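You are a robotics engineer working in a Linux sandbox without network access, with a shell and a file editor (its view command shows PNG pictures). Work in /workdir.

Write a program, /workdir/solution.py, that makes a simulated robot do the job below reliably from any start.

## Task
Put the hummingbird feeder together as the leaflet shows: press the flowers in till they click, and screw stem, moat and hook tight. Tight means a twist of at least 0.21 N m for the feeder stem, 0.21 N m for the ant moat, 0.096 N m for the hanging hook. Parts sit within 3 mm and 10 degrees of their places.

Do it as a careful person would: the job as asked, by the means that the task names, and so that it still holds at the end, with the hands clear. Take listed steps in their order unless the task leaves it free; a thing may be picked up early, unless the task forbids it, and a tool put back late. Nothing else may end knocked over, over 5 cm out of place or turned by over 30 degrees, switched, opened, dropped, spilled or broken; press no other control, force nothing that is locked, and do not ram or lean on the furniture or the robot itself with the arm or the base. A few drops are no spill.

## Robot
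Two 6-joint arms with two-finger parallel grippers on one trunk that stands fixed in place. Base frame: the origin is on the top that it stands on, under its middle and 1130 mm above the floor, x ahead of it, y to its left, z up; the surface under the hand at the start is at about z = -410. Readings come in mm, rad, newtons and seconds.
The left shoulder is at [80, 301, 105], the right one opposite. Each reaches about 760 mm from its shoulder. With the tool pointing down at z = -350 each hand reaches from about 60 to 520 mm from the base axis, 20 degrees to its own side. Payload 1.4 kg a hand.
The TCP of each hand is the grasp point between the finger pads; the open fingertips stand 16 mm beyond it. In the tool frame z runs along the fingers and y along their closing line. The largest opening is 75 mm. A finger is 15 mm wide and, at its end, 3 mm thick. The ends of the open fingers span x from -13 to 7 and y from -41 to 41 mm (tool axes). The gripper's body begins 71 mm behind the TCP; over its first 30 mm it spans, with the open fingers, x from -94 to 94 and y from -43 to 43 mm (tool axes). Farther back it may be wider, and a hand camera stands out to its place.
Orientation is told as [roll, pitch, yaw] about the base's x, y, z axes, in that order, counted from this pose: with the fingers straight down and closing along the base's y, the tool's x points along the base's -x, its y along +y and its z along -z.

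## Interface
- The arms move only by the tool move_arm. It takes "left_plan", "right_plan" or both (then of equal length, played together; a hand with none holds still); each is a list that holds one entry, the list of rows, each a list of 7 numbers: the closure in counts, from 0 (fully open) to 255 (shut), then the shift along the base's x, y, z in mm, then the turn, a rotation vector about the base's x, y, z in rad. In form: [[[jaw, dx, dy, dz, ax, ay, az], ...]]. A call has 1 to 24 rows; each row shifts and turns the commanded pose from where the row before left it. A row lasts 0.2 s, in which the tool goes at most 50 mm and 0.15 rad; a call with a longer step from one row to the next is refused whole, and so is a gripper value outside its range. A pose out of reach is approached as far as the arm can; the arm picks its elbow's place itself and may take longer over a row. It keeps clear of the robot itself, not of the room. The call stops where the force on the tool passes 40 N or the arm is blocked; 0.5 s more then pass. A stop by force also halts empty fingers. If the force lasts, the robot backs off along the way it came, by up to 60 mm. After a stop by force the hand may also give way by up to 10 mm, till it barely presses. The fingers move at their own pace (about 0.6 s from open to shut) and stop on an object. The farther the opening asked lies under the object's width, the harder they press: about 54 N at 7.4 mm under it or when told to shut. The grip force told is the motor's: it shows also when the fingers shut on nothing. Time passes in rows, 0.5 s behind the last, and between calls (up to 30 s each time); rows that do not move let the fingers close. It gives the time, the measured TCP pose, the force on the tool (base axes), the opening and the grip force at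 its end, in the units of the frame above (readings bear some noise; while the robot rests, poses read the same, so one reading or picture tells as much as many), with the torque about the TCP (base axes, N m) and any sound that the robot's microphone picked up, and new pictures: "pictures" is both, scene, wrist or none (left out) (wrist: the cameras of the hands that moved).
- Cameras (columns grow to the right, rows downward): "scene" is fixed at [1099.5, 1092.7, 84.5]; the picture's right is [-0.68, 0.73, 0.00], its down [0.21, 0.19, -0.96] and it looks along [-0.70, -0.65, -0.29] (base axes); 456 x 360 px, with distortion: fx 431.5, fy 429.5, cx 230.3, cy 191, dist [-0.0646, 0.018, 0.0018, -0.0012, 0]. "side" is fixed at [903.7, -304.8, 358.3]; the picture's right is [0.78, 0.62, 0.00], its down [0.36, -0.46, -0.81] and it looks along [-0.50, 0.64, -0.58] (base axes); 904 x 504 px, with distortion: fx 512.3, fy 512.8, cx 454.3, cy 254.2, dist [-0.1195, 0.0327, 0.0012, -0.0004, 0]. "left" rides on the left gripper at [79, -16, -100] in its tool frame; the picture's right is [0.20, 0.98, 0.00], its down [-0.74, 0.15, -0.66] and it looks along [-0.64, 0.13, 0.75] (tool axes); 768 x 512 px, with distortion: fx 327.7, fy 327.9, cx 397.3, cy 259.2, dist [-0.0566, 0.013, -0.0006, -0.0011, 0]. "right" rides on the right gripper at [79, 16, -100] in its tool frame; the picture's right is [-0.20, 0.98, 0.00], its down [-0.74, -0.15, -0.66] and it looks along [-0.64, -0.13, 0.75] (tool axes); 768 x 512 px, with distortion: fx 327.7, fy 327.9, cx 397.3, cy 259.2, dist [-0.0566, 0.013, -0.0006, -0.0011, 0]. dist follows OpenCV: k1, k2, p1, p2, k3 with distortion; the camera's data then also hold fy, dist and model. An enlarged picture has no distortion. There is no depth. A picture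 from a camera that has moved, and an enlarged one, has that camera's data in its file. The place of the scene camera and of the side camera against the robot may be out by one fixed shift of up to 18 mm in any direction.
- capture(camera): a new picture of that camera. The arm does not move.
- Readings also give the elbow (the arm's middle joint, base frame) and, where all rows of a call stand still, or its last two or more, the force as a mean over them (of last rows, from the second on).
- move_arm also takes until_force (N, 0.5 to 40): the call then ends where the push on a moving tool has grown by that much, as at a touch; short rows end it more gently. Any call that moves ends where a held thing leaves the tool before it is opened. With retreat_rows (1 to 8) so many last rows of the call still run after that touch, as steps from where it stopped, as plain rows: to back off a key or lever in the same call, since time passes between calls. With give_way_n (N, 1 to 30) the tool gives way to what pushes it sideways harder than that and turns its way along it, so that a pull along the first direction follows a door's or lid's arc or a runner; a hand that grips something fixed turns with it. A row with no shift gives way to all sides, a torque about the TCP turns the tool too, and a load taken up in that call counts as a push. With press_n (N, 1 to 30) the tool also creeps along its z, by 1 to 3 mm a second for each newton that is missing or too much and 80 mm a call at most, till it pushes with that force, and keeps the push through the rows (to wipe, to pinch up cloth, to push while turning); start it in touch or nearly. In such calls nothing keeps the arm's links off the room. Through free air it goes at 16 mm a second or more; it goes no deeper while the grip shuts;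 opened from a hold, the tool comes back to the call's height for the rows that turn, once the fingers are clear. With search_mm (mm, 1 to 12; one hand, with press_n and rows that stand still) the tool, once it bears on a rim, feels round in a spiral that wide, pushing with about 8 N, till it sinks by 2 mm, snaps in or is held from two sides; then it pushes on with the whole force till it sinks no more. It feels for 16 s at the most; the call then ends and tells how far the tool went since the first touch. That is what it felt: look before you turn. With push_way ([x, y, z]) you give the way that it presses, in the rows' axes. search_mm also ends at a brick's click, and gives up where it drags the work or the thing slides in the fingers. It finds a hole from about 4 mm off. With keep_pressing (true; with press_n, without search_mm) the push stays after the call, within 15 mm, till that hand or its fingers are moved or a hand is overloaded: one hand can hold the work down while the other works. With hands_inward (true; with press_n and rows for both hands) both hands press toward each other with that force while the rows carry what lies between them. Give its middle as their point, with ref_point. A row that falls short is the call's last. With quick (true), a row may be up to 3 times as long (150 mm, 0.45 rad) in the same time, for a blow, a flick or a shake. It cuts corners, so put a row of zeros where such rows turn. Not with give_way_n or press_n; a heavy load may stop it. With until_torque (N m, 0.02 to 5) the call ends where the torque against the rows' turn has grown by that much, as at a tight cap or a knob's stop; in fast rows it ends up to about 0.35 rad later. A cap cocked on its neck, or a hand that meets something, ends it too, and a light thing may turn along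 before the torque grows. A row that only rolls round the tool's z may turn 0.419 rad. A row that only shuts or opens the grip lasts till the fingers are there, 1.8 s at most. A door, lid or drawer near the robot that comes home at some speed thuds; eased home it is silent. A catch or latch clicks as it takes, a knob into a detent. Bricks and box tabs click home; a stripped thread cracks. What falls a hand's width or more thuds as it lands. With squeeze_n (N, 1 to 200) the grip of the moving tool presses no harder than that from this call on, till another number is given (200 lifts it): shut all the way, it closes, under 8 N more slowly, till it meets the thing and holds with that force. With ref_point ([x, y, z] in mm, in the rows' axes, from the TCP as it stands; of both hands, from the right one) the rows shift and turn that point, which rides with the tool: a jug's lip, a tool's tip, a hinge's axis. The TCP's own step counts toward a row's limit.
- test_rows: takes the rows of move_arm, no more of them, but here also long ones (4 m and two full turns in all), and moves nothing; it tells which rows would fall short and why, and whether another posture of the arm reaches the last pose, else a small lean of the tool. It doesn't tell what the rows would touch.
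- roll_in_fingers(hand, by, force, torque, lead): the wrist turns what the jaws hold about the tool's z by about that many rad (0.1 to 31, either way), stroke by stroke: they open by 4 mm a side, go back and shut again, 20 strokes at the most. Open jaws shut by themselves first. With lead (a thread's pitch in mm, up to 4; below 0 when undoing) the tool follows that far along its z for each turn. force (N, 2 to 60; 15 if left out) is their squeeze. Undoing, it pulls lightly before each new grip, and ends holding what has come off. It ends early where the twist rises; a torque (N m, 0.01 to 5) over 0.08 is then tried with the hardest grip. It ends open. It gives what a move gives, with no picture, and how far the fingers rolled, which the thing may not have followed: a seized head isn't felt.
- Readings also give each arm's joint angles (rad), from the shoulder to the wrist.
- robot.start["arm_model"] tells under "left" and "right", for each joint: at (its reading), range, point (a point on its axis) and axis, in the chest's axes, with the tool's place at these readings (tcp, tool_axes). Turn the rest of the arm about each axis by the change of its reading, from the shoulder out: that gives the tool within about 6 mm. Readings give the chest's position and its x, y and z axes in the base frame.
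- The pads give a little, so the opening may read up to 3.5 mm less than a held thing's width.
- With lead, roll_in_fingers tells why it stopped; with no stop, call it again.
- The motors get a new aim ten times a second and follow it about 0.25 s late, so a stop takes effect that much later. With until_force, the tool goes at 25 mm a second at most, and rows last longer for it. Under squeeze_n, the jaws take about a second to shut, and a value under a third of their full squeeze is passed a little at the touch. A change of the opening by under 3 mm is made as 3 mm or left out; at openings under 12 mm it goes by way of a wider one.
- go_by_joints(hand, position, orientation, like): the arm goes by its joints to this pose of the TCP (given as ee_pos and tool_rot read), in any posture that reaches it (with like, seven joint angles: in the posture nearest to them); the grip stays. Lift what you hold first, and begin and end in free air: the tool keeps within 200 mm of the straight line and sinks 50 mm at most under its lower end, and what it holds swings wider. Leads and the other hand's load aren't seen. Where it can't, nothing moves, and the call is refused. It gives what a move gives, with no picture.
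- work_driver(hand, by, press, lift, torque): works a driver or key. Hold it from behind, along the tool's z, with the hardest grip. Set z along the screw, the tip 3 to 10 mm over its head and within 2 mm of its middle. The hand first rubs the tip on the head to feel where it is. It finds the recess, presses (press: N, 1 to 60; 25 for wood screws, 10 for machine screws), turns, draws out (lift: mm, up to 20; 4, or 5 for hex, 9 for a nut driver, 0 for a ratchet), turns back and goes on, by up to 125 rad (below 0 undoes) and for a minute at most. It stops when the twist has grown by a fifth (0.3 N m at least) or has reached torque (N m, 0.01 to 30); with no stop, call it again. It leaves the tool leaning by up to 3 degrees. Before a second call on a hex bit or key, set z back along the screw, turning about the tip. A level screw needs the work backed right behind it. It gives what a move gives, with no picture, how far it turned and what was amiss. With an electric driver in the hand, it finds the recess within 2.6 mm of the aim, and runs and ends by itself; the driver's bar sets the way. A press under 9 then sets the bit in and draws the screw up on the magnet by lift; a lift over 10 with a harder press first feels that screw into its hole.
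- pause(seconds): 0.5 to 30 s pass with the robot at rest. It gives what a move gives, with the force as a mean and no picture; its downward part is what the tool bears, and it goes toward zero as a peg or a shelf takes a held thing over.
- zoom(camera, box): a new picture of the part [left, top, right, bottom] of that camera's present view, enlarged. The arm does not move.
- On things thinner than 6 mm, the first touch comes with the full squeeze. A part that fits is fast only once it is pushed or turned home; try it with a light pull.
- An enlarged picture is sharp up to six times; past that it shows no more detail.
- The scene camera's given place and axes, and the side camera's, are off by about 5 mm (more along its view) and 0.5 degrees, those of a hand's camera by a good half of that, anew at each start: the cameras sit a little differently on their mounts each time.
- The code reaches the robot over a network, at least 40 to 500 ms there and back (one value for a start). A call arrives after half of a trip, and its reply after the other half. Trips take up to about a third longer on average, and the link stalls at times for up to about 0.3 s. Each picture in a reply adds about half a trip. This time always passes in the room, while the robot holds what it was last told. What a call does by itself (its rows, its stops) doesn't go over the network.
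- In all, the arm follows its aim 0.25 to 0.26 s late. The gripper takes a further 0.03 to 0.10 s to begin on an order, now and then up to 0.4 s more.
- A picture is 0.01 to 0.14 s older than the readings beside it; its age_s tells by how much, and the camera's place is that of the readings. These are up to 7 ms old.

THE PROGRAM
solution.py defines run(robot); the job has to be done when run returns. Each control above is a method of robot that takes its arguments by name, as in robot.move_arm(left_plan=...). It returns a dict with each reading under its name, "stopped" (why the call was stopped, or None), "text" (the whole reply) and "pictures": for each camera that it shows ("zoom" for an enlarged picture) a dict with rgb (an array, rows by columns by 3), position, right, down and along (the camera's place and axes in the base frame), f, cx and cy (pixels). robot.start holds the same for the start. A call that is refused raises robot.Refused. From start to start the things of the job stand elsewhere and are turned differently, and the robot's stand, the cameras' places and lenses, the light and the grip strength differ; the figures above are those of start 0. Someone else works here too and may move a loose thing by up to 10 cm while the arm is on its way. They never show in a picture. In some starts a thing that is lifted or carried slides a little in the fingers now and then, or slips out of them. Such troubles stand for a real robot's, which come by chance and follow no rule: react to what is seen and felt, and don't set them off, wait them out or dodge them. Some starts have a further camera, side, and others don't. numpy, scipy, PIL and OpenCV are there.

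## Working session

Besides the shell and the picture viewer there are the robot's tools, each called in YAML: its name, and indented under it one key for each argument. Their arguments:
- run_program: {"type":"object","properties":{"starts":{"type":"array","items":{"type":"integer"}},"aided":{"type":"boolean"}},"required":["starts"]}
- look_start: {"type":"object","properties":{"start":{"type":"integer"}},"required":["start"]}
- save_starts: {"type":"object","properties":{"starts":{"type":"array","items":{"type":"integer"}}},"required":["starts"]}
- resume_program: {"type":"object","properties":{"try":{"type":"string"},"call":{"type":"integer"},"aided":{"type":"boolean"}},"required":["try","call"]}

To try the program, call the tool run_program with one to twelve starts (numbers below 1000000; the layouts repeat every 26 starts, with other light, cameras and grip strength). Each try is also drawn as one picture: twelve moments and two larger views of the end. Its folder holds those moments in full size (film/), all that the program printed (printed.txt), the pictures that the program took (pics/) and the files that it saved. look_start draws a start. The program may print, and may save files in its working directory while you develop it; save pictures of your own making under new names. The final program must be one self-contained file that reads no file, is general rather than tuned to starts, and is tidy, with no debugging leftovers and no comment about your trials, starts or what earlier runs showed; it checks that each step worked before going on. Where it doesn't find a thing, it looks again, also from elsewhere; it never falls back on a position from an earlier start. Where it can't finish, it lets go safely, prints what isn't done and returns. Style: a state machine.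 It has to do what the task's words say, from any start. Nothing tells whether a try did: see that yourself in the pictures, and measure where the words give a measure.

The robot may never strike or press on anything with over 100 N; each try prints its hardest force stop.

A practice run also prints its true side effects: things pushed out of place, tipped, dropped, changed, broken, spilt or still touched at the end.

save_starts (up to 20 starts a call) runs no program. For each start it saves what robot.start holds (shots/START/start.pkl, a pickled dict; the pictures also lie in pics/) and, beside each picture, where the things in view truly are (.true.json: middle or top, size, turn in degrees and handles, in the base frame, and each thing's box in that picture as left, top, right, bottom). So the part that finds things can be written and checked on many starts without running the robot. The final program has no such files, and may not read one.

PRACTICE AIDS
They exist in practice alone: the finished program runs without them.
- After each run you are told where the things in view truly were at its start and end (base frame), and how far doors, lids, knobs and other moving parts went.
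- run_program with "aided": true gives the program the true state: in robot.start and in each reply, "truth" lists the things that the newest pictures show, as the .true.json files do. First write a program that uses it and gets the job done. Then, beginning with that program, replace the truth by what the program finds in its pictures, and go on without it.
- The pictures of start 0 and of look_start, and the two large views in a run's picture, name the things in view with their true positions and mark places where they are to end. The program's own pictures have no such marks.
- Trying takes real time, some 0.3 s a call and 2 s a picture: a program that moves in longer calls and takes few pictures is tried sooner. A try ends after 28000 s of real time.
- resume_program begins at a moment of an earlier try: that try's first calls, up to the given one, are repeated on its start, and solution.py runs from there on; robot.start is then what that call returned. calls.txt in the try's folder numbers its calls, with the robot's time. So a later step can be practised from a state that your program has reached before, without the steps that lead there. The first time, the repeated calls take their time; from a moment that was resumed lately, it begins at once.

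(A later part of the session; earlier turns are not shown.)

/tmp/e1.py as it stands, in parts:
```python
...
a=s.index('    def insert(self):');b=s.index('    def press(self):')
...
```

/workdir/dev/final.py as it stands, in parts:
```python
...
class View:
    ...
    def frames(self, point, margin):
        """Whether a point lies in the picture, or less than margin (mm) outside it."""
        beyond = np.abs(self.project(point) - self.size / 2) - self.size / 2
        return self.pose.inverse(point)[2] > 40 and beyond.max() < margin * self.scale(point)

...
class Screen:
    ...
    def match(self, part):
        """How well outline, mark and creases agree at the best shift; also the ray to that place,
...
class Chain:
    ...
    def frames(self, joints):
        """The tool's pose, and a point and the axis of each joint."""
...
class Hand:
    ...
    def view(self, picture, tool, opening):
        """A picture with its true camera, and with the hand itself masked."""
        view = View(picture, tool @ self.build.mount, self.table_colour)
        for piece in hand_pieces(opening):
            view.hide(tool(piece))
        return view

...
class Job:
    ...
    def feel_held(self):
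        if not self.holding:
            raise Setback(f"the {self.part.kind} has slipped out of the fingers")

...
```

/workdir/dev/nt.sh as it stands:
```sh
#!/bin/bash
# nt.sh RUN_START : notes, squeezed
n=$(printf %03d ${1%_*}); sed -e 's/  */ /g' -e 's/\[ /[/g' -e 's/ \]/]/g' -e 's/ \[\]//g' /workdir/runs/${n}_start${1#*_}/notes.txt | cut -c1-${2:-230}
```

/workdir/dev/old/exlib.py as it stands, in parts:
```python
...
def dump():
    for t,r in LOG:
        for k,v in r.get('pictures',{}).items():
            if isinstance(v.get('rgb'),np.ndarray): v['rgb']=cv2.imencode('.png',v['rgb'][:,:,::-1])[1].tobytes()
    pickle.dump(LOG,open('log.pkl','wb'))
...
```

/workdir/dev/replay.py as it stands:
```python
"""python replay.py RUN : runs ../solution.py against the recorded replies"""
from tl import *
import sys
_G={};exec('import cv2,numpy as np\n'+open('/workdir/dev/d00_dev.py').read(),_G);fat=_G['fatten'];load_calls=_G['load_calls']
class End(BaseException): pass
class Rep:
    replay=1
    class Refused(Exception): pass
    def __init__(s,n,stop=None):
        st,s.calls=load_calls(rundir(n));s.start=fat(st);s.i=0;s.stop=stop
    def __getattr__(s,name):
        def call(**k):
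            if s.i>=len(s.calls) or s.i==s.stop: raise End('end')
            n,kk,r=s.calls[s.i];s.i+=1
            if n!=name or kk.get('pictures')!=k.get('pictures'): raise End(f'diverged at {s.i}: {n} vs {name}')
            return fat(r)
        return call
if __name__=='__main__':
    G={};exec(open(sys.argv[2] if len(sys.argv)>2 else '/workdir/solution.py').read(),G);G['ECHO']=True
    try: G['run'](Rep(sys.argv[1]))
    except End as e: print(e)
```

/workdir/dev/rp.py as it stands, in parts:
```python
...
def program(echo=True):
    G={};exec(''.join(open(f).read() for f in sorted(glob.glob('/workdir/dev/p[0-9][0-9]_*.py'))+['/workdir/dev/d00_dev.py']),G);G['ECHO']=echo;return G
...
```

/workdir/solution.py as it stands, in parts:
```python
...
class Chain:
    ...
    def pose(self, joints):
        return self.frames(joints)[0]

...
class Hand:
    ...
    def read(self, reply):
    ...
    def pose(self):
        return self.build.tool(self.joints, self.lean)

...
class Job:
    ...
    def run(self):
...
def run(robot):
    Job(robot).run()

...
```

run_program:
  starts: [271,272,298,273,274,279,281,283,286,289,292,295]
  aided: true

```text
start 271: the program ran to its end; ended at 2108 s after 1027 calls; force stops 0; side effects: none; picture: runs/032_start271/film.png
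truly, at the start (base frame, mm): nectar dish middle [369.0, 307.0, -379.0], turned 100.0 degrees; perch ring middle [289.0, 75.0, -404.0], turned 108.0 degrees; insect guard middle [505.0, 115.0, -402.0], turned 77.0 degrees; feeder cover middle [255.0, 490.0, -398.0], turned 85.0 degrees; sun shade middle [359.0, 714.0, -393.0], turned 109.0 degrees; flower port middle [454.0, 510.0, -394.0], turned 108.0 degrees; flower port middle [444.0, 544.0, -394.0], turned 108.0 degrees; flower port middle [433.0, 579.0, -394.0], turned 108.0 degrees; flower port middle [416.0, 498.0, -394.0], turned 108.0 degrees; flower port middle [405.0, 532.0, -394.0], turned 108.0 degrees; flower port middle [394.0, 566.0, -394.0], turned 108.0 degrees; feeder stem middle [540.0, 376.0, -361.0], turned 118.0 degrees; ant moat middle [476.0, -4.0, -390.0], turned 56.0 degrees; hanging hook middle [372.0, 417.0, -381.0], turned 113.0 degrees
truly, at the end (base frame, mm): nectar dish middle [368.0, 309.0, -379.0], turned 89.0 degrees; perch ring middle [367.0, 308.0, -386.0], turned 133.0 degrees; insect guard middle [367.0, 309.0, -392.0], turned 90.0 degrees; feeder cover middle [367.0, 308.0, -370.0], turned 27.0 degrees; sun shade middle [367.0, 308.0, -288.0], turned 43.0 degrees; flower port middle [366.0, 268.0, -370.0], turned 74.0 degrees; flower port middle [332.0, 290.0, -370.0], turned 122.0 degrees; flower port middle [334.0, 330.0, -370.0], turned 45.0 degrees; flower port middle [369.0, 348.0, -370.0], turned 88.0 degrees; flower port middle [403.0, 327.0, -370.0], turned 120.0 degrees; flower port middle [401.0, 287.0, -370.0], turned 115.0 degrees; feeder stem middle [368.0, 309.0, -310.0], turned 172.0 degrees; ant moat middle [368.0, 309.0, -252.0], turned 65.0 degrees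; hanging hook middle [368.0, 309.0, -213.0], turned -9.0 degrees
The feeder is put together.

start 272: the program ran to its end; ended at 248 s after 140 calls; force stops 0; side effects: none; picture: runs/032_start272/film.png
truly, at the start (base frame, mm): nectar dish middle [315.0, 332.0, -379.0], turned 92.0 degrees; perch ring middle [289.0, 139.0, -404.0], turned 95.0 degrees; insect guard middle [479.0, 132.0, -402.0], turned 74.0 degrees; feeder cover middle [305.0, 503.0, -398.0], turned 83.0 degrees; sun shade middle [372.0, 689.0, -393.0], turned 107.0 degrees; flower port middle [456.0, 454.0, -394.0], turned 59.0 degrees; flower port middle [474.0, 485.0, -394.0], turned 59.0 degrees; flower port middle [493.0, 516.0, -394.0], turned 59.0 degrees; flower port middle [422.0, 475.0, -394.0], turned 59.0 degrees; flower port middle [440.0, 506.0, -394.0], turned 59.0 degrees; flower port middle [459.0, 537.0, -394.0], turned 59.0 degrees; feeder stem middle [535.0, 285.0, -361.0], turned 91.0 degrees; ant moat middle [499.0, -13.0, -390.0], turned 59.0 degrees; hanging hook middle [424.0, 309.0, -381.0], turned 70.0 degrees
truly, at the end (base frame, mm): nectar dish middle [316.0, 332.0, -379.0], turned 92.0 degrees; perch ring middle [316.0, 332.0, -386.0], turned 123.0 degrees; insect guard middle [479.0, 132.0, -402.0], turned 74.0 degrees; feeder cover middle [305.0, 503.0, -398.0], turned 83.0 degrees; sun shade middle [372.0, 689.0, -393.0], turned 107.0 degrees; flower port middle [456.0, 454.0, -394.0], turned 59.0 degrees; flower port middle [474.0, 485.0, -394.0], turned 59.0 degrees; flower port middle [493.0, 516.0, -394.0], turned 59.0 degrees; flower port middle [422.0, 475.0, -394.0], turned 59.0 degrees; flower port middle [440.0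, 506.0, -394.0], turned 59.0 degrees; flower port middle [459.0, 537.0, -394.0], turned 59.0 degrees; feeder stem middle [535.0, 285.0, -361.0], turned 91.0 degrees; ant moat middle [499.0, -13.0, -390.0], turned 59.0 degrees; hanging hook middle [424.0, 309.0, -381.0], turned 70.0 degrees; flower holder middle [457.0, 495.0, -403.0], turned 59.0 degrees; leaflet middle [32.0, 417.0, -277.0], turned 96.0 degrees
Not done: guard, cover, flower, flower, flower, flower, flower, flower, stem, shade, moat, hook (the hand cannot get at the guard).

start 298: the program ran to its end; ended at 2046 s after 1123 calls; force stops 0; side effects: none; picture: runs/032_start298/film.png
truly, at the start (base frame, mm): nectar dish middle [315.0, 332.0, -379.0], turned 92.0 degrees; perch ring middle [289.0, 139.0, -404.0], turned 95.0 degrees; insect guard middle [479.0, 132.0, -402.0], turned 74.0 degrees; feeder cover middle [305.0, 503.0, -398.0], turned 83.0 degrees; sun shade middle [372.0, 689.0, -393.0], turned 107.0 degrees; flower port middle [456.0, 454.0, -394.0], turned 59.0 degrees; flower port middle [474.0, 485.0, -394.0], turned 59.0 degrees; flower port middle [493.0, 516.0, -394.0], turned 59.0 degrees; flower port middle [422.0, 475.0, -394.0], turned 59.0 degrees; flower port middle [440.0, 506.0, -394.0], turned 59.0 degrees; flower port middle [459.0, 537.0, -394.0], turned 59.0 degrees; feeder stem middle [535.0, 285.0, -361.0], turned 91.0 degrees; ant moat middle [499.0, -13.0, -390.0], turned 59.0 degrees; hanging hook middle [424.0, 309.0, -381.0], turned 70.0 degrees
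truly, at the end (base frame, mm): nectar dish middle [315.0, 386.0, -379.0], turned 83.0 degrees; perch ring middle [315.0, 386.0, -386.0], turned 128.0 degrees; insect guard middle [315.0, 386.0, -392.0], turned 92.0 degrees; feeder cover middle [314.0, 386.0, -370.0], turned 41.0 degrees; sun shade middle [315.0, 386.0, -288.0], turned 64.0 degrees; flower port middle [307.0, 425.0, -370.0], turned 22.0 degrees; flower port middle [284.0, 360.0, -370.0], turned 23.0 degrees; flower port middle [322.0, 347.0, -370.0], turned 56.0 degrees; flower port middle [352.0, 373.0, -370.0], turned 12.0 degrees; flower port middle [345.0, 412.0, -370.0], turned 19.0 degrees; flower port middle [277.0, 399.0, -370.0], turned 53.0 degrees; feeder stem middle [315.0, 386.0, -310.0], turned 178.0 degrees; ant moat middle [315.0, 386.0, -252.0], turned 160.0 degrees; hanging hook middle [315.0, 386.0, -213.0], turned 11.0 degrees
The feeder is put together.

start 273: the program ran to its end; ended at 2560 s after 1193 calls; force stops 0; side effects: feeder hook on the floor; picture: runs/032_start273/film.png
truly, at the start (base frame, mm): nectar dish middle [338.0, 323.0, -379.0], turned 122.0 degrees; perch ring middle [324.0, 46.0, -404.0], turned 92.0 degrees; insect guard middle [485.0, 131.0, -402.0], turned 89.0 degrees; feeder cover middle [315.0, 511.0, -398.0], turned 99.0 degrees; sun shade middle [344.0, 746.0, -393.0], turned 77.0 degrees; flower port middle [470.0, 458.0, -394.0], turned 83.0 degrees; flower port middle [474.0, 494.0, -394.0], turned 83.0 degrees; flower port middle [479.0, 530.0, -394.0], turned 83.0 degrees; flower port middle [430.0, 463.0, -394.0], turned 83.0 degrees; flower port middle [435.0, 499.0, -394.0], turned 83.0 degrees;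 flower port middle [439.0, 535.0, -394.0], turned 83.0 degrees; feeder stem middle [494.0, 278.0, -361.0], turned 99.0 degrees; ant moat middle [507.0, 11.0, -390.0], turned 99.0 degrees; hanging hook middle [525.0, 366.0, -381.0], turned 108.0 degrees
truly, at the end (base frame, mm): nectar dish middle [382.0, 246.0, -379.0], turned 116.0 degrees; perch ring middle [382.0, 245.0, -386.0], turned 97.0 degrees; insect guard middle [383.0, 246.0, -392.0], turned 94.0 degrees; feeder cover middle [382.0, 246.0, -370.0], turned 49.0 degrees; sun shade middle [382.0, 246.0, -288.0], turned 11.0 degrees; flower port middle [369.0, 284.0, -370.0], turned 59.0 degrees; flower port middle [343.0, 254.0, -370.0], turned 53.0 degrees; flower port middle [355.0, 216.0, -370.0], turned 43.0 degrees; flower port middle [395.0, 208.0, -370.0], turned 59.0 degrees; flower port middle [421.0, 238.0, -370.0], turned 51.0 degrees; flower port middle [408.0, 276.0, -370.0], turned 73.0 degrees; feeder stem middle [382.0, 246.0, -310.0], turned 84.0 degrees; ant moat middle [382.0, 246.0, -252.0], turned -153.0 degrees; hanging hook middle [370.0, 359.0, -1123.0], turned -75.0 degrees; flower holder middle [445.0, 493.0, -403.0], turned 80.0 degrees; leaflet middle [51.0, 406.0, -277.0], turned 99.0 degrees
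Not done: hook (the hook is not where it was).

start 274: the program ran to its end; ended at 2457 s after 1223 calls; force stops 0; side effects: none; picture: runs/032_start274/film.png
truly, at the start (base frame, mm): nectar dish middle [343.0, 363.0, -379.0], turned 76.0 degrees; perch ring middle [275.0, 43.0, -404.0], turned 83.0 degrees; insect guard middle [474.0, 121.0, -402.0], turned 91.0 degrees; feeder cover middle [293.0, 535.0, -398.0], turned 94.0 degrees; sun shade middle [365.0, 710.0, -393.0], turned 80.0 degrees; flower port middle [483.0, 501.0, -394.0], turned 103.0 degrees; flower port middle [475.0, 536.0, -394.0], turned 103.0 degrees; flower port middle [467.0, 571.0, -394.0], turned 103.0 degrees; flower port middle [444.0, 492.0, -394.0], turned 103.0 degrees; flower port middle [436.0, 527.0, -394.0], turned 103.0 degrees; flower port middle [428.0, 562.0, -394.0], turned 103.0 degrees; feeder stem middle [365.0, 246.0, -361.0], turned 122.0 degrees; ant moat middle [439.0, -29.0, -390.0], turned 86.0 degrees; hanging hook middle [533.0, 392.0, -381.0], turned 124.0 degrees
truly, at the end (base frame, mm): nectar dish middle [364.0, 364.0, -379.0], turned 64.0 degrees; perch ring middle [365.0, 364.0, -386.0], turned 95.0 degrees; insect guard middle [364.0, 364.0, -392.0], turned 8.0 degrees; feeder cover middle [364.0, 364.0, -370.0], turned 50.0 degrees; sun shade middle [364.0, 364.0, -288.0], turned 27.0 degrees; flower port middle [338.0, 333.0, -370.0], turned 82.0 degrees; flower port middle [325.0, 371.0, -370.0], turned 127.0 degrees; flower port middle [350.0, 401.0, -370.0], turned 28.0 degrees; flower port middle [390.0, 395.0, -370.0], turned 110.0 degrees; flower port middle [404.0, 357.0, -370.0], turned 125.0 degrees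; flower port middle [378.0, 326.0, -370.0], turned 14.0 degrees; feeder stem middle [364.0, 364.0, -310.0], turned -1.0 degrees; ant moat middle [364.0, 364.0, -252.0], turned 28.0 degrees; hanging hook middle [364.0, 364.0, -213.0], turned 180.0 degrees; leaflet middle [66.0, 414.0, -277.0], turned 91.0 degrees
The feeder is put together.

start 279: the program ran to its end; ended at 1976 s after 1148 calls; force stops 0; side effects: feeder hook on the floor; picture: runs/032_start279/film.png
truly, at the start (base frame, mm): nectar dish middle [369.0, 334.0, -379.0], turned 68.0 degrees; perch ring middle [263.0, 118.0, -404.0], turned 94.0 degrees; insect guard middle [496.0, 149.0, -402.0], turned 86.0 degrees; feeder cover middle [303.0, 512.0, -398.0], turned 85.0 degrees; sun shade middle [325.0, 729.0, -393.0], turned 80.0 degrees; flower port middle [466.0, 471.0, -394.0], turned 93.0 degrees; flower port middle [464.0, 507.0, -394.0], turned 93.0 degrees; flower port middle [463.0, 543.0, -394.0], turned 93.0 degrees; flower port middle [426.0, 469.0, -394.0], turned 93.0 degrees; flower port middle [424.0, 505.0, -394.0], turned 93.0 degrees; flower port middle [423.0, 541.0, -394.0], turned 93.0 degrees; feeder stem middle [510.0, 308.0, -361.0], turned 112.0 degrees; ant moat middle [520.0, 31.0, -390.0], turned 121.0 degrees; hanging hook middle [492.0, 405.0, -381.0], turned 99.0 degrees
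truly, at the end (base frame, mm): nectar dish middle [369.0, 246.0, -379.0], turned 64.0 degrees; perch ring middle [369.0, 245.0, -386.0], turned 107.0 degrees; insect guard middle [369.0, 246.0, -392.0], turned 108.0 degrees; feeder cover middle [369.0, 246.0, -370.0], turned 47.0 degrees; sun shade middle [369.0, 246.0, -288.0], turned 21.0 degrees; flower port middle [381.0, 208.0, -370.0], turned 63.0 degrees; flower port middle [342.0, 217.0, -370.0], turned 52.0 degrees; flower port middle [330.0, 255.0, -370.0], turned 21.0 degrees; flower port middle [358.0, 284.0, -370.0], turned 65.0 degrees; flower port middle [397.0, 275.0, -370.0], turned 60.0 degrees; flower port middle [408.0, 237.0, -370.0], turned 53.0 degrees; feeder stem middle [369.0, 246.0, -310.0], turned 98.0 degrees; ant moat middle [369.0, 246.0, -252.0], turned 139.0 degrees; hanging hook middle [579.0, 379.0, -1123.0], turned -12.0 degrees; flower holder middle [440.0, 504.0, -403.0], turned 92.0 degrees; leaflet middle [39.0, 369.0, -277.0], turned 89.0 degrees
Not done: hook (the hook is not in sight).

start 281: the program ran to its end; ended at 1954 s after 948 calls; force stops 0; side effects: none; picture: runs/032_start281/film.png
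truly, at the start (base frame, mm): nectar dish middle [345.0, 356.0, -379.0], turned 64.0 degrees; perch ring middle [315.0, 130.0, -404.0], turned 93.0 degrees; insect guard middle [506.0, 145.0, -402.0], turned 100.0 degrees; feeder cover middle [260.0, 551.0, -398.0], turned 88.0 degrees; sun shade middle [393.0, 725.0, -393.0], turned 69.0 degrees; flower port middle [490.0, 490.0, -394.0], turned 73.0 degrees; flower port middle [500.0, 525.0, -394.0], turned 73.0 degrees; flower port middle [511.0, 559.0, -394.0], turned 73.0 degrees; flower port middle [452.0, 502.0, -394.0], turned 73.0 degrees; flower port middle [462.0, 536.0, -394.0], turned 73.0 degrees; flower port middle [473.0, 571.0, -394.0], turned 73.0 degrees; feeder stem middle [545.0, 272.0, -361.0], turned 92.0 degrees; ant moat middle [356.0, -25.0, -390.0], turned 52.0 degrees; hanging hook middle [547.0, 320.0, -381.0], turned 107.0 degrees
truly, at the end (base frame, mm): nectar dish middle [383.0, 247.0, -379.0], turned 58.0 degrees; perch ring middle [383.0, 248.0, -386.0], turned 120.0 degrees; insect guard middle [383.0, 247.0, -392.0], turned -131.0 degrees; feeder cover middle [383.0, 248.0, -370.0], turned 41.0 degrees; sun shade middle [383.0, 247.0, -288.0], turned 24.0 degrees; flower port middle [345.0, 260.0, -370.0], turned 62.0 degrees; flower port middle [353.0, 221.0, -370.0], turned 14.0 degrees; flower port middle [391.0, 208.0, -370.0], turned 50.0 degrees; flower port middle [421.0, 235.0, -370.0], turned 19.0 degrees; flower port middle [413.0, 274.0, -370.0], turned 64.0 degrees; flower port middle [375.0, 287.0, -370.0], turned 65.0 degrees; feeder stem middle [383.0, 247.0, -310.0], turned 1.0 degrees; ant moat middle [88.0, 122.0, -390.0], turned 83.0 degrees; hanging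 hook middle [547.0, 320.0, -381.0], turned 107.0 degrees; flower holder middle [472.0, 523.0, -403.0], turned 73.0 degrees; leaflet middle [46.0, 461.0, -277.0], turned 84.0 degrees
Not done: moat, hook (the moat is not in sight).

start 283: the program ran to its end; ended at 2194 s after 1091 calls; force stops 0; side effects: none; picture: runs/032_start283/film.png
truly, at the start (base frame, mm): nectar dish middle [361.0, 351.0, -379.0], turned 108.0 degrees; perch ring middle [302.0, 133.0, -404.0], turned 94.0 degrees; insect guard middle [487.0, 140.0, -402.0], turned 80.0 degrees; feeder cover middle [336.0, 518.0, -398.0], turned 88.0 degrees; sun shade middle [345.0, 738.0, -393.0], turned 78.0 degrees; flower port middle [504.0, 492.0, -394.0], turned 65.0 degrees; flower port middle [519.0, 525.0, -394.0], turned 65.0 degrees; flower port middle [534.0, 557.0, -394.0], turned 65.0 degrees; flower port middle [468.0, 509.0, -394.0], turned 65.0 degrees; flower port middle [483.0, 542.0, -394.0], turned 65.0 degrees; flower port middle [498.0, 575.0, -394.0], turned 65.0 degrees; feeder stem middle [504.0, 357.0, -361.0], turned 107.0 degrees; ant moat middle [406.0, -31.0, -390.0], turned 69.0 degrees; hanging hook middle [527.0, 434.0, -381.0], turned 79.0 degrees
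truly, at the end (base frame, mm): nectar dish middle [377.0, 353.0, -379.0], turned 96.0 degrees; perch ring middle [377.0, 353.0, -386.0], turned 93.0 degrees; insect guard middle [377.0, 353.0, -392.0], turned 97.0 degrees; feeder cover middle [377.0, 353.0, -370.0], turned 44.0 degrees; sun shade middle [377.0, 353.0, -288.0], turned 19.0 degrees; flower port middle [339.0, 364.0, -370.0], turned 53.0 degrees; flower port middle [348.0, 325.0, -370.0], turned 40.0 degrees; flower port middle [387.0, 314.0, -370.0], turned 59.0 degrees; flower port middle [416.0, 342.0, -370.0], turned 11.0 degrees; flower port middle [406.0, 381.0, -370.0], turned 33.0 degrees; flower port middle [368.0, 392.0, -370.0], turned 58.0 degrees; feeder stem middle [377.0, 353.0, -310.0], turned -114.0 degrees; ant moat middle [377.0, 353.0, -252.0], turned 93.0 degrees; hanging hook middle [378.0, 353.0, -213.0], turned -1.0 degrees; leaflet middle [64.0, 293.0, -277.0], turned 98.0 degrees
The feeder is put together.

start 286: the program ran to its end; ended at 2202 s after 1188 calls; force stops 0; side effects: none; picture: runs/032_start286/film.png
truly, at the start (base frame, mm): nectar dish middle [343.0, 367.0, -379.0], turned 89.0 degrees; perch ring middle [258.0, 118.0, -404.0], turned 116.0 degrees; insect guard middle [495.0, 176.0, -402.0], turned 92.0 degrees; feeder cover middle [308.0, 529.0, -398.0], turned 86.0 degrees; sun shade middle [368.0, 720.0, -393.0], turned 60.0 degrees; flower port middle [476.0, 516.0, -394.0], turned 97.0 degrees; flower port middle [471.0, 552.0, -394.0], turned 97.0 degrees; flower port middle [466.0, 587.0, -394.0], turned 97.0 degrees; flower port middle [436.0, 511.0, -394.0], turned 97.0 degrees; flower port middle [431.0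, 546.0, -394.0], turned 97.0 degrees; flower port middle [427.0, 582.0, -394.0], turned 97.0 degrees; feeder stem middle [470.0, 305.0, -361.0], turned 86.0 degrees; ant moat middle [458.0, 17.0, -390.0], turned 87.0 degrees; hanging hook middle [521.0, 389.0, -381.0], turned 82.0 degrees
truly, at the end (base frame, mm): nectar dish middle [324.0, 286.0, -379.0], turned 77.0 degrees; perch ring middle [325.0, 287.0, -386.0], turned -171.0 degrees; insect guard middle [324.0, 286.0, -392.0], turned 109.0 degrees; feeder cover middle [324.0, 286.0, -370.0], turned 45.0 degrees; sun shade middle [324.0, 286.0, -288.0], turned -13.0 degrees; flower port middle [335.0, 248.0, -370.0], turned 96.0 degrees; flower port middle [296.0, 258.0, -370.0], turned 61.0 degrees; flower port middle [286.0, 296.0, -370.0], turned 57.0 degrees; flower port middle [314.0, 325.0, -370.0], turned 65.0 degrees; flower port middle [353.0, 315.0, -370.0], turned 75.0 degrees; flower port middle [363.0, 276.0, -370.0], turned 54.0 degrees; feeder stem middle [324.0, 286.0, -310.0], turned 123.0 degrees; ant moat middle [324.0, 286.0, -252.0], turned 86.0 degrees; hanging hook middle [325.0, 286.0, -213.0], turned -11.0 degrees
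The feeder is put together.

start 289: the program ran to its end; ended at 2503 s after 1162 calls; force stops 0; side effects: feeder hook on the floor; picture: runs/032_start289/film.png
truly, at the start (base frame, mm): nectar dish middle [312.0, 325.0, -379.0], turned 83.0 degrees; perch ring middle [289.0, 49.0, -404.0], turned 119.0 degrees; insect guard middle [494.0, 123.0, -402.0], turned 101.0 degrees; feeder cover middle [291.0, 537.0, -398.0], turned 81.0 degrees; sun shade middle [365.0, 737.0, -393.0], turned 113.0 degrees; flower port middle [477.0, 484.0, -394.0], turned 95.0 degrees; flower port middle [474.0, 520.0, -394.0], turned 95.0 degrees; flower port middle [471.0, 556.0, -394.0], turned 95.0 degrees; flower port middle [438.0, 480.0, -394.0], turned 95.0 degrees; flower port middle [434.0, 516.0, -394.0], turned 95.0 degrees; flower port middle [431.0, 552.0, -394.0], turned 95.0 degrees; feeder stem middle [430.0, 266.0, -361.0], turned 57.0 degrees; ant moat middle [512.0, 7.0, -390.0], turned 89.0 degrees; hanging hook middle [454.0, 343.0, -381.0], turned 85.0 degrees
truly, at the end (base frame, mm): nectar dish middle [376.0, 237.0, -379.0], turned 74.0 degrees; perch ring middle [376.0, 237.0, -386.0], turned -172.0 degrees; insect guard middle [376.0, 237.0, -392.0], turned 119.0 degrees; feeder cover middle [376.0, 238.0, -370.0], turned 33.0 degrees; sun shade middle [377.0, 237.0, -288.0], turned 66.0 degrees; flower port middle [340.0, 256.0, -370.0], turned 122.0 degrees; flower port middle [342.0, 216.0, -370.0], turned -25.0 degrees; flower port middle [374.0, 278.0, -370.0], turned 58.0 degrees; flower port middle [378.0, 198.0, -370.0], turned 76.0 degrees; flower port middle [410.0, 259.0, -370.0], turned 55.0 degrees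; flower port middle [412.0, 219.0, -370.0], turned 47.0 degrees; feeder stem middle [376.0, 237.0, -310.0], turned 41.0 degrees; ant moat middle [376.0, 237.0, -252.0], turned 105.0 degrees; hanging hook middle [629.0, 335.0, -1123.0], turned -32.0 degrees; flower holder middle [449.0, 516.0, -403.0], turned 95.0 degrees; leaflet middle [62.0, 406.0, -277.0], turned 86.0 degrees
Not done: hook (the hook is not in sight).

start 292: the program ran to its end; ended at 2067 s after 1072 calls; force stops 0; side effects: feeder hook on the floor; picture: runs/032_start292/film.png
truly, at the start (base frame, mm): nectar dish middle [369.0, 357.0, -379.0], turned 74.0 degrees; perch ring middle [262.0, 116.0, -404.0], turned 85.0 degrees; insect guard middle [505.0, 161.0, -402.0], turned 84.0 degrees; feeder cover middle [286.0, 524.0, -398.0], turned 93.0 degrees; sun shade middle [452.0, 697.0, -393.0], turned 93.0 degrees; flower port middle [498.0, 496.0, -394.0], turned 108.0 degrees; flower port middle [487.0, 530.0, -394.0], turned 108.0 degrees; flower port middle [475.0, 564.0, -394.0], turned 108.0 degrees; flower port middle [460.0, 484.0, -394.0], turned 108.0 degrees; flower port middle [449.0, 518.0, -394.0], turned 108.0 degrees; flower port middle [437.0, 552.0, -394.0], turned 108.0 degrees; feeder stem middle [531.0, 256.0, -361.0], turned 64.0 degrees; ant moat middle [422.0, 16.0, -390.0], turned 110.0 degrees; hanging hook middle [549.0, 351.0, -381.0], turned 72.0 degrees
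truly, at the end (base frame, mm): nectar dish middle [378.0, 251.0, -379.0], turned 66.0 degrees; perch ring middle [378.0, 250.0, -386.0], turned 129.0 degrees; insect guard middle [378.0, 250.0, -392.0], turned 104.0 degrees; feeder cover middle [378.0, 250.0, -370.0], turned 51.0 degrees; sun shade middle [378.0, 250.0, -288.0], turned 49.0 degrees; flower port middle [353.0, 219.0, -370.0], turned 101.0 degrees; flower port middle [338.0, 257.0, -370.0], turned 133.0 degrees; flower port middle [364.0, 288.0, -370.0], turned 135.0 degrees; flower port middle [403.0, 281.0, -370.0], turned 113.0 degrees; flower port middle [417.0, 244.0, -370.0], turned 128.0 degrees; flower port middle [392.0, 213.0, -370.0], turned 136.0 degrees; feeder stem middle [378.0, 251.0, -310.0], turned -18.0 degrees; ant moat middle [378.0, 251.0, -252.0], turned -114.0 degrees; hanging hook middle [852.0, 1278.0, -1123.0], turned 180.0 degrees; leaflet middle [83.0, 449.0, -277.0], turned 92.0 degrees; flower holder middle [458.0, 516.0, -403.0], turned 109.0 degrees
Not done: hook (the hook is not in sight).

start 295: the program ran to its end; ended at 1573 s after 879 calls; force stops 0; side effects: none; picture: runs/032_start295/film.png
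truly, at the start (base frame, mm): nectar dish middle [344.0, 354.0, -379.0], turned 103.0 degrees; perch ring middle [289.0, 81.0, -404.0], turned 89.0 degrees; insect guard middle [495.0, 175.0, -402.0], turned 106.0 degrees; feeder cover middle [272.0, 530.0, -398.0], turned 80.0 degrees; sun shade middle [361.0, 735.0, -393.0], turned 122.0 degrees; flower port middle [432.0, 482.0, -394.0], turned 68.0 degrees; flower port middle [445.0, 515.0, -394.0], turned 68.0 degrees; flower port middle [458.0, 549.0, -394.0], turned 68.0 degrees; flower port middle [394.0, 497.0, -394.0], turned 68.0 degrees; flower port middle [408.0, 530.0, -394.0], turned 68.0 degrees; flower port middle [421.0, 564.0, -394.0], turned 68.0 degrees; feeder stem middle [478.0, 314.0, -361.0], turned 99.0 degrees; ant moat middle [478.0, 13.0, -390.0], turned 102.0 degrees; hanging hook middle [519.0, 365.0, -381.0], turned 111.0 degrees
truly, at the end (base frame, mm): nectar dish middle [348.0, 356.0, -379.0], turned 96.0 degrees; perch ring middle [349.0, 356.0, -386.0], turned 119.0 degrees; insect guard middle [348.0, 356.0, -392.0], turned -133.0 degrees; feeder cover middle [349.0, 356.0, -370.0], turned 36.0 degrees; sun shade middle [348.0, 356.0, -288.0], turned 70.0 degrees; flower port middle [312.0, 372.0, -370.0], turned 25.0 degrees; flower port middle [317.0, 332.0, -370.0], turned 15.0 degrees; flower port middle [353.0, 316.0, -370.0], turned 50.0 degrees; flower port middle [386.0, 340.0, -370.0], turned 16.0 degrees; flower port middle [381.0, 379.0, -370.0], turned 23.0 degrees; flower port middle [345.0, 396.0, -370.0], turned 65.0 degrees; feeder stem middle [348.0, 356.0, -310.0], turned 86.0 degrees; ant moat middle [348.0, 356.0, -252.0], turned 129.0 degrees;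 hanging hook middle [175.0, 212.0, -403.0], turned -35.0 degrees; leaflet middle [65.0, 341.0, -277.0], turned 86.0 degrees
Not done: hook (the hook is not in sight).
```

```bash
cd /workdir/dev; ./nt.sh 32_272 200 | grep -v "feeder [0-9]" | head -60 | cut -c1-330; for s in 271 298 273 274 279 281 283 286 289 292 295; do echo $s $(grep -E "SETBACK|DROP|MAKE_ROOM" ../runs/032_start$s/notes.txt | sed -e 's/SETBACK the //' -e 's/ is not where it was/:MOVED/' -e 's/ has slipped out of the fingers/:slip/' -e 's/ is not in sight/:unseen/' -e 's/hand cannot get at the /cant:/' | head -9 | tr '\n' ' ' | cut -c1-260); done
```

```text
[1] == SURVEY None
[46] calibrated 4.66 1.76
[46] survey [1, 2, 2, 3, 3, 6, 3, 3, 3, 5, 6, 4, 6, 3, 1] 12
[46] calibrated 1.01 0.51
[46] survey [1, 2, 3, 3, 3, 5, 2, 2, 3, 3, 5, 3, 5, 3, 1] 12
[46] calibrated 0.90 0.53
[46] survey [1, 2, 3, 4, 3, 5, 2, 2, 3, 4, 5, 3, 5, 3, 1] 12
[46] bench [('dish', 'T(315 332 z0 y92 t0)'), ('ring', 'T(289 139 z0 y95 t0)'), ('guard', 'T(479 132 z0 y74 t0)'), ('cover', 'T(305 503 z0 y83 t0)'), ('shade', 'T(372 689 z0 y107 t0)'), ('moat', 'T(49
[46] == CHOOSE None
[46] == APPROACH ring
[50] down [-0.63 2.2 0.38] [0. 0. 0. 0. 0. 0.] [-0.9 1. -1. -1. -1. -0.9]
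[51] look 80 [0.25 -1.19 -0.2] -24.59 yaw -39.79 tilt -0.00 T(289 139 z0 y95 t0)
[53] down [0.59 -0.19 -1.42] [0. -1. 3. -2. 2. 0.] [-0.8 1. -1. -0.7 -1. -0.8]
[54] look 25 [0.99 0.88 -0.07] -24.36 yaw 24.36 tilt -0.00 T(289 139 z0 y95 t0)
[54] == GRASP ring
[55] down [0.83 -0.02 -0.44] [2. 3. -4. 3. 2. -0.] [-0.8 1. -1. 1. -1. -0.8]
[56] at grasp [-0.39 0.87 -0.05] T(289 139 z0 y95 t0)
[58] closed 2.90 T(292 135 z0 y92 t0)
[60] held 3 0.93 [2.69 -1.49 0.] [-0.26 -0.26] T(294 133 z43 y92 t0) [313.67 130.96 42.08]
[60] == CARRY ring
[62] down [-1.7 0.05 1.52] [0. 4. -6. 3. 1. -0.] [-1. 1. -1. -1. -1. -1.]
[63] held 3 0.84 [0.01 -0.38 -0.01] [-0.53 0.12] T(316 331 z83 y123 t1) [336.95 330.84 81.75]
[63] == INSERT ring
[64] down [-1.91 0.54 0.76] [2. 2. -6. 8. 3. 1.] [-1. 1. -1. -1. -1. -1.]
[65] held 3 0.86 [-0.01 -0.11 -0.01] [-0.15 -0.01] T(316 330 z44 y123 t0) [336.97 329.68 42.11]
[66] down [-0.85 0.14 0.63] [2. 0. -2. 6. 4. 2.] [-1. 1. -1. -1. -1. -1.]
[67] down [-0.84 0.33 0.3] [2. -0. -2. 8. 4. 2.] [-1. 1. -1. -1. -1. -1.]
[68] down [-0.66 0.03 0.16] [1. -0. -3. 12. 4. 1.] [-1. 1. -1. -1. -1. -1.]
[69] down [-1.27 -0.59 0.87] [1. -0. -3. 11. 3. 1.] [-1. 1. -1. -1. -1. -1.]
[70] lower (0, 0) 31.50 [-0.14 0.47 31.65] T(314 332 z33 y123 t0) 
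[71] lower (0, 0) 28.00 [0.78 0.29 28.48] T(315 332 z30 y123 t0) 
[72] lower (0, 0) 24.50 [1.13 0.19 25.33] T(316 332 z27 y123 t0) 
[73] lower (0, 0) 21.00 [0.16 0.63 21.77] T(315 332 z23 y123 t0) 
[74] lower (0, 0) 17.50 [1.34 0.15 18.75] T(316 331 z20 y123 t0) 
[75] lower (0, 0) 14.00 [1.86 -0.16 17.16] T(316 331 z19 y123 t1) 
[75] == RELEASE ring
[78] == CHECK ring
[79] check 0.85 [1.27 0.01 -0.04] [0.03 0.99] 0.41 T(316 332 z18 y123 t0) T(316 332 z0 y92 t0)
[79] == CHOOSE None
[79] == APPROACH guard
[80] SETBACK the hand cannot get at the guard
[80] == RECOVER guard
[84] == CHOOSE guard
[84] == APPROACH guard
[85] SETBACK the hand cannot get at the guard
[85] == RECOVER guard
[89] == CHOOSE guard
[89] == APPROACH guard
[90] SETBACK the hand cannot get at the guard
[90] == RECOVER guard
[93] == CHOOSE guard
[93] == APPROACH guard
[94] SETBACK the hand cannot get at the guard
[94] == RECOVER guard
[97] == CHOOSE guard
[97] == APPROACH guard
[98] SETBACK the hand cannot get at the guard
[98] == RECOVER guard
[101] == CHOOSE guard
[101] == APPROACH guard
271
298 [632] == MAKE_ROOM None
273 [803] DROP hook 0.24 [807] hook:slip [842] hook:MOVED [869] hook:MOVED [897] hook:MOVED [924] hook:MOVED [954] hook:unseen [958] == MAKE_ROOM hook [993] hook:unseen
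274 [422] DROP stem 3.14 [426] stem:slip [506] arm was stopped on its way [825] hand does not come to its place
279 [822] DROP hook 5.99 [826] hook:slip [849] hook:unseen [853] == MAKE_ROOM hook [901] hook:unseen [905] == MAKE_ROOM hook [938] hook:unseen [961] hook:unseen [984] hook:unseen
281 [605] DROP moat 4.52 [609] moat:slip [639] moat:unseen [643] == MAKE_ROOM moat [684] moat:unseen [688] == MAKE_ROOM moat [735] moat:unseen [739] == MAKE_ROOM moat [780] moat:unseen
283 [419] DROP stem 3.54 [423] stem:slip
286 [393] hand does not come to its place [441] DROP stem 0.92 [445] stem:slip [469] stem:unseen [473] == MAKE_ROOM stem [502] stem:MOVED [564] stem:unseen
289 [776] hook:MOVED [823] DROP hook 5.71 [827] hook:slip [831] == MAKE_ROOM hook [863] hook:unseen [886] hook:unseen [923] hook:unseen [960] hook:unseen [997] hook:unseen
292 [756] DROP hook 0.99 [760] hook:slip [789] hook:unseen [793] == MAKE_ROOM hook [825] hook:unseen [829] == MAKE_ROOM hook [861] hook:unseen [884] hook:unseen [914] hook:unseen
295 [756] DROP hook 3.54 [760] hook:slip [788] hook:unseen [807] hook:unseen [813] hook:unseen [819] hook:unseen [825] hook:unseen [830] hook:unseen [836] hook:unseen
```

```bash
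cd /workdir/dev; ./nt.sh 32_272 900 | grep "bench"; cat > t37.py <<'E'
from replay import *
import sys
G={};exec(open('/workdir/runs/032_start272/solution.py').read(),G)
r=Rep('32_272',79);J=G['Job'](G['Spy'](r))
try: J.run()
except End as e: print(e)
b=J.bench
for p in b.loose+b.holder+b.unseen: print(p.kind,p.pose.p.round(1),p.upright)
print(J.hand.build.errors.round(3))
pickle.dump((J.hand.build.errors,[(p.kind,p.pose.p,p.pose.R) for p in b.obstacles]),open('/tmp/272.pkl','wb'))
E
python3 t37.py
```

```text
[46] bench [('dish', 'T(315 332 z0 y92 t0)'), ('ring', 'T(289 139 z0 y95 t0)'), ('guard', 'T(479 132 z0 y74 t0)'), ('cover', 'T(305 503 z0 y83 t0)'), ('shade', 'T(372 689 z0 y107 t0)'), ('moat', 'T(499 -13 z0 y59 t0)'), ('stem', 'T(535 285 z0 y91 t0)'), ('flower', 'T(459 537 z5 y59 t0)'), ('flower', 'T(493 516 z5 y59 t0)'), ('flower', 'T(440 506 z5 y59 t0)'), ('flower', 'T(474 485 z5 y59 t0)'), ('flower', 'T(422 475 z5 y59 t0)'), ('flower', 'T(456 454 z5 y59 t0)'), ('hook', 'T(424 309 z0 y70 t0)')]
end
guard [4486.  9686.2 -410. ] True
cover [ 324.6  502.8 -410. ] True
shade [ 391.2  686.8 -410. ] True
moat [ 520.2  -14.4 -410. ] True
stem [ 554.7  284.2 -410. ] True
flower [ 478.5  535.9 -405.2] True
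flower [ 513.7  515.5 -405.1] True
flower [ 460.   504.9 -405.1] True
flower [ 495.6  484.4 -405.2] True
flower [ 441.7  474.  -405.1] True
flower [ 477.   453.2 -405.2] True
hook [ 444.1  308.8 -410. ] True
socket [ 477.   453.2 -410. ] True
socket [ 441.7  474.  -410. ] True
socket [ 495.6  484.4 -410. ] True
socket [ 460.   504.9 -410. ] True
socket [ 513.7  515.5 -410. ] True
socket [ 478.5  535.9 -410. ] True
[ 4.28 -0.   -0.02  0.    0.01  0.   -0.09  0.01  0.05  0.    0.    0.01  0.    2.15  1.63 -1.24  0.01 -0.   -0.  ]
```

```bash
cd /workdir/dev; cat > t38.py <<'E'
import glob,os,re
for d in sorted(glob.glob('/workdir/runs/0[23]*')):
    if not os.path.exists(d+'/notes.txt'): continue
    L=open(d+'/notes.txt').read().split('\n');st=None;closed=0;drop=-99
    for i,l in enumerate(L):
        m=re.match(r'\[(\d+)\] (.*)',l)
        if not m: continue
        n=int(m.group(1));t=m.group(2)
        if t.startswith('=='): st=t
        if t.startswith('closed'): closed=n
        if t.startswith('DROP'): drop=n
        if ('held thing left' in t or 'has slipped' in t) and n-drop>6:
            lost=[x for x in L[i:i+5] if 'LOST' in x]
            print(os.path.basename(d),n,n-closed,st,re.sub(' +',' ',t[:45]),re.sub(' +',' ',lost[0])[-62:] if lost else '')
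E
python3 t38.py | head -40; ./nt.sh 32_295 200 | awk -F'[][]' '$2>=760 && $2<=822' | head -30
```

```text
022_start12 59 1 == GRASP ring ! ['stopped in row 6 (left hand): the held th [60] LOST T(289 134 z0 y92 t0) [264.03 53.91 65.95]
023_start12 131 1 == GRASP cover ! ['stopped in row 6 (left hand): the held th [132] LOST T(275 594 z0 y83 t0) [292.36 590.4 70.04]
023_start12 158 3 == CARRY cover ! ['stopped in row 5 (left hand): the held th [159] LOST T(261 600 z0 y83 t0) [289.39 593.18 148.17]
023_start12 185 1 == GRASP cover ! ['stopped in row 6 (left hand): the held th [186] LOST T(261 601 z0 y83 t0) [278.85 603.2 71.58]
023_start18 739 1 == GRASP hook ! ['stopped in row 6 (left hand): the held th [740] LOST T(523 320 z0 y93 t0) [524.53 319.71 99.59]
024_start105 237 1 None ! ['stopped in row 6 (left hand): the held th 
025_start12 694 3 == SET_DOWN stem ! ['stopped in row 15 (left hand): the held t 
025_start17 625 2 == GRASP hook SETBACK the hook has slipped out of the finge [626] LOST T(405 341 z-19 y122 t91) [326.63 384.61 102. ]
025_start22 468 9 == RECOVER hook ! ['heard: thud', 'stopped in row 1 (left han [468] LOST T(493 266 z-22 y-149 t100) [349.16 411.48 142.07]
026_start144 122 1 == GRASP cover ! ['stopped in row 6 (left hand): the held th [123] LOST T(291 538 z0 y90 t0) [295.23 529.75 72.87]
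026_start151 639 3 == SET_DOWN moat ! ['heard: thud', 'stopped in row 9 (left han [640] LOST T(382 -6 z0 y77 t0) [303.44 21.94 135.68]
027_start186 562 1 == GRASP shade ! ['stopped in row 5 (left hand): the held th [563] LOST T(309 729 z0 y58 t0) [308.48 727.9 79.7 ]
027_start207 430 1 == GRASP stem ! ['stopped in row 6 (left hand): the held th [431] LOST T(534 292 z-36 y89 t92) [478.57 290.84 126.24]
028_start226 630 3 == SET_DOWN moat ! ['stopped in row 6 (left hand): the held th [631] LOST T(532 72 z-1 y-170 t149) [455.09 -0.99 110.07]
028_start226 726 3 == SET_DOWN moat ! ['stopped in row 22 (left hand): the held t [727] LOST T(518 77 z0 y-53 t0) [372.74 192.42 130.61]
031_start261 125 1 == GRASP cover ! ['stopped in row 6 (left hand): the held th [126] LOST T(282 516 z0 y96 t0) [288.27 510.35 72.47]
032_start274 506 3 == SET_DOWN stem ! ['stopped in row 17 (left hand): the held t [507] LOST T(313 55 z-36 y134 t92) [363.78 82.68 138.49]
[760] SETBACK the hook has slipped out of the fingers
[760] == RECOVER hook
[761] LOST T(175 212 z-21 y-35 t98) [307.72 331.25 229.52]
[764] == CHOOSE hook
[764] == SEEK hook
[783] votes hook 0.25 [215. 235. -236.]
[788] votes hook 0.25 [239. 286. -264.]
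[788] SETBACK the hook is not in sight
[788] == RECOVER hook
[792] == CHOOSE hook
[792] == SEEK hook
[807] votes hook -0.01 [410. 520. -404.]
[807] SETBACK the hook is not in sight
[807] == RECOVER hook
[811] == CHOOSE hook
[811] == SEEK hook
[813] votes hook -0.00 [215. 235. -404.]
[813] SETBACK the hook is not in sight
[813] == RECOVER hook
[817] == CHOOSE hook
[817] == SEEK hook
[819] votes hook -0.00 [215. 235. -404.]
[819] SETBACK the hook is not in sight
[819] == RECOVER hook
```

```bash
cd /workdir/dev; cat > t39.py <<'E'
from rp import *
import sys
G=program(False)
r=Rep(sys.argv[1]);G['park_right_arm'](r);H=G['Hand'](r)
m0=G['measure'];c0=G['calibrate']
def measure(view,part,*a,**k):
    res=m0(view,part,*a,**k)
    if part.kind=='guard' and view.frames(part.middle,0): print('  guard',a[1:],'%.2f'%res.share,round(res.length),part.pose.p.round())
    return res
def calibrate(*a):
    b,p=c0(*a);print({k:v[:2].round() for k,v in p.items()});return b,p
G['measure']=measure;G['calibrate']=calibrate
G['survey'](H)
E
python3 t39.py 32_272; python3 - <<'E'
import cv2,glob,numpy as np
F=sorted(f for f in glob.glob('/workdir/runs/032_start272/pics/*_left.png'))
print(len(F));ims=[cv2.resize(cv2.imread(f),(600,400)) for f in F[6:15]]
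cv2.imwrite('/tmp/a.png',np.vstack([np.hstack(ims[i:i+3]) for i in range(0,9,3)]))
E
```

```text
  guard (0,) 0.95 348 [ 459.  140. -427.]
  guard (40, 8, 0.03) 0.00 0 [ 459.  140. -427.]
  guard (40, 8, 0.03) 0.52 168 [ 450.  125. -433.]
  guard (40, 8, 0.03) 0.91 180 [ 457.  134. -423.]
  guard (40, 8, 0.03) 0.97 339 [ 479.  139. -420.]
  guard (40, 8, 0.03) 0.96 324 [ 471.  130. -431.]
  guard (40, 8, 0.03) 0.00 0 [ 459.  140. -427.]
  guard (40, 8, 0.03) 0.92 300 [ 463.  121. -425.]
  guard (40, 8, 0.03) 0.91 291 [ 461.  138. -430.]
  guard (40, 8, 0.03) 0.95 345 [ 460.  140. -429.]
  guard (40, 8, 0.03) 0.96 348 [ 446.  118. -425.]
{'dish': array([302., 328.]), 'ring': array([269., 140.]), 'guard': array([454., 129.]), 'cover': array([294., 493.]), 'shade': array([365., 667.]), 'moat': array([467., -14.]), 'stem': array([510., 272.])}
  guard (8, 2, 0.01) 0.00 0 [ 454.  129. -410.]
  guard (8, 2, 0.01) 0.00 0 [ 454.  129. -410.]
  guard (8, 2, 0.01) 0.58 114 [ 459.  125. -411.]
  guard (8, 2, 0.01) 0.00 0 [ 454.  129. -410.]
  guard (8, 2, 0.01) 0.00 0 [ 454.  129. -410.]
  guard (8, 2, 0.01) 0.00 0 [ 454.  129. -410.]
  guard (8, 2, 0.01) 0.00 0 [ 454.  129. -410.]
  guard (8, 2, 0.01) 0.64 183 [ 459.  130. -411.]
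  guard (8, 2, 0.01) 0.00 0 [ 454.  129. -410.]
  guard (8, 2, 0.01) 0.00 0 [ 454.  129. -410.]
{'dish': array([334., 331.]), 'ring': array([308., 137.]), 'guard': array([-341.,  446.]), 'cover': array([323., 503.]), 'shade': array([390., 686.]), 'moat': array([517., -14.]), 'stem': array([553., 284.])}
  guard (8, 2, 0.01) 0.00 0 [-341.  446. -410.]
{'dish': array([335., 331.]), 'ring': array([309., 137.]), 'guard': array([4486., 9686.]), 'cover': array([325., 503.]), 'shade': array([391., 687.]), 'moat': array([520., -14.]), 'stem': array([555., 284.])}
23
```

```bash
cd /workdir/runs; for d in 031_* 032_*; do echo $d $(grep calibrated $d/notes.txt | awk '{print $3"/"$4}') $(grep "survey \[" $d/notes.txt | sed 's/.*survey \[//; s/\].*//' | awk -F, '{s=0;for(i=1;i<=NF;i++)s+=$i;print s}'); done; cd ../dev; cat > t40.py <<'E'
from rp import *
import sys,time
G=program(False)
r=Rep(sys.argv[1]);G['park_right_arm'](r);H=G['Hand'](r)
c0=G['calibrate'];l0=G['least_squares']
def ls(*a,**k):
    t=time.time();res=l0(*a,**k);print('nfev',res.nfev,res.status,'cost',res.cost,'%.1fs'%(time.time()-t));G['RES']=res;return res
def calibrate(build,surveys,tips,places):
    b,p=c0(build,surveys,tips,places);print(b.errors.round(3));f=G['RES'].fun[19:];i=0
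    for s in surveys:
        o=[]
        for k in s[3]: o.append('%s %.0f(%.2f)'%(k,np.linalg.norm(f[i:i+6]),s[3][k].share));i+=6
        print('   ',*o)
    print('tips',np.abs(f[i:]).max());return b,p
G['least_squares']=ls;G['calibrate']=calibrate
G['survey'](H)
E
python3 t40.py 32_272 | head -38
```

```text
031_start220 1.43/0.63 0.98/0.54 0.99/0.50 49 55 55
031_start222 1.20/0.64 1.02/0.58 1.01/0.59 50 53 53
031_start240 1.07/0.53 1.01/0.52 1.01/0.51 56 63 63
031_start243 3.08/0.57 3.01/0.57 3.04/0.56 57 59 58
031_start245 1.03/0.51 0.97/0.50 0.98/0.50 54 57 57
031_start246 1.02/0.57 0.91/0.55 0.90/0.54 50 55 55
031_start249 0.94/0.56 0.92/0.49 0.92/0.49 61 63 63
031_start253 1.14/0.63 0.98/0.58 0.99/0.58 58 59 59
031_start255 0.97/0.56 0.91/0.49 0.91/0.47 59 62 62
031_start256 1.21/0.57 1.11/0.48 1.01/0.47 56 59 58
031_start261 0.96/0.52 0.90/0.50 0.90/0.50 60 62 62
031_start265 1.00/0.57 0.90/0.48 0.90/0.50 62 63 63
032_start271 0.89/0.52 0.84/0.50 0.84/0.50 53 55 55
032_start272 4.66/1.76 1.01/0.51 0.90/0.53 51 44 46
032_start273 1.01/0.58 0.94/0.54 0.94/0.53 60 62 62
032_start274 1.93/0.88 0.87/0.53 0.89/0.52 52 55 55
032_start279 1.09/0.58 0.96/0.53 0.97/0.55 58 57 57
032_start281 1.05/0.50 0.99/0.48 0.97/0.48 60 62 62
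032_start283 1.27/0.62 0.95/0.49 0.97/0.50 54 54 54
032_start286 0.96/0.54 0.91/0.52 0.90/0.52 58 58 58
032_start289 0.95/0.58 0.90/0.55 0.90/0.55 56 58 58
032_start292 1.14/0.55 1.02/0.51 1.02/0.52 55 62 62
032_start295 5.12/0.57 5.05/0.55 5.09/0.55 57 58 57
032_start298 2.73/1.00 1.07/0.56 0.95/0.52 50 51 55
nfev 25 0 cost 1161.9348175841833 4.7s
[ 4.2  -0.01  0.02  0.   -0.01  0.05 -0.09  0.    0.02  0.    0.    0.01  0.    3.03  1.23 -0.86  0.   -0.01 -0.  ]
    shade 21(0.98)
    cover 12(0.95) shade 20(0.99)
    dish 11(0.80) stem 19(0.88)
    cover 13(1.00) shade 10(0.97) stem 11(1.00)
    dish 11(0.92) cover 14(1.00) stem 20(0.91)
    dish 4(0.88) ring 13(0.96) guard 13(0.91) cover 4(0.98) shade 6(0.87) stem 11(0.96)
    guard 19(0.97) moat 17(0.81) stem 14(1.00)
    ring 7(0.72) guard 15(0.96) moat 11(0.83)
    dish 14(0.89) moat 12(0.80) stem 11(0.83)
    dish 13(1.00) guard 11(0.92) cover 19(1.00) moat 12(0.69) stem 18(0.94)
    dish 8(0.83) ring 10(0.77) guard 5(0.91) cover 15(0.99) moat 5(0.92) stem 8(0.95)
    ring 6(0.82) guard 7(0.95) moat 8(0.81) stem 3(0.95)
    dish 8(1.00) guard 7(0.96) cover 9(0.96) shade 12(1.00) moat 7(0.83) stem 9(0.95)
    cover 10(1.00) shade 12(0.92) stem 9(0.93)
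    shade 10(0.95)
tips 1.8951765028189846
nfev 17 2 cost 115.12450506259484 2.8s
[ 4.88 -0.   -0.02 -0.    0.01  0.   -0.09  0.01  0.05  0.    0.    0.01  0.    2.32  1.54 -1.16  0.   -0.   -0.  ]
    shade 2(0.98)
    cover 1(0.94) shade 3(0.99)
    dish 2(0.88) ring 3(0.69) stem 2(0.85)
    cover 1(1.00) shade 4(0.92) stem 1(0.95)
    dish 2(0.93) cover 2(1.00) stem 8(0.86)
    dish 2(0.93) ring 3(0.94) cover 2(1.00) shade 2(0.81) stem 1(0.98)
    moat 2(0.77) stem 2(1.00)
    ring 4(0.67) moat 4(0.80)
    dish 3(0.90) moat 3(0.80) stem 2(1.00)
    dish 2(0.98) cover 2(1.00) stem 2(0.93)
    dish 1(0.91) ring 3(0.78) cover 1(1.00) moat 3(0.93) stem 1(0.95)
    ring 2(0.75) moat 2(0.82) stem 1(0.95)
    dish 1(0.75) cover 1(0.95) shade 3(1.00) moat 2(0.72) stem 1(0.94)
    cover 2(1.00) shade 2(0.93) stem 3(0.91)
    shade 2(0.95)
tips 1.4446410005168608
nfev 5 2 cost 101.95513178036177 1.1s
[ 4.28 -0.   -0.02  0.    0.01  0.   -0.09  0.01  0.05  0.    0.    0.01  0.    2.15  1.63 -1.24  0.01 -0.   -0.  ]
```

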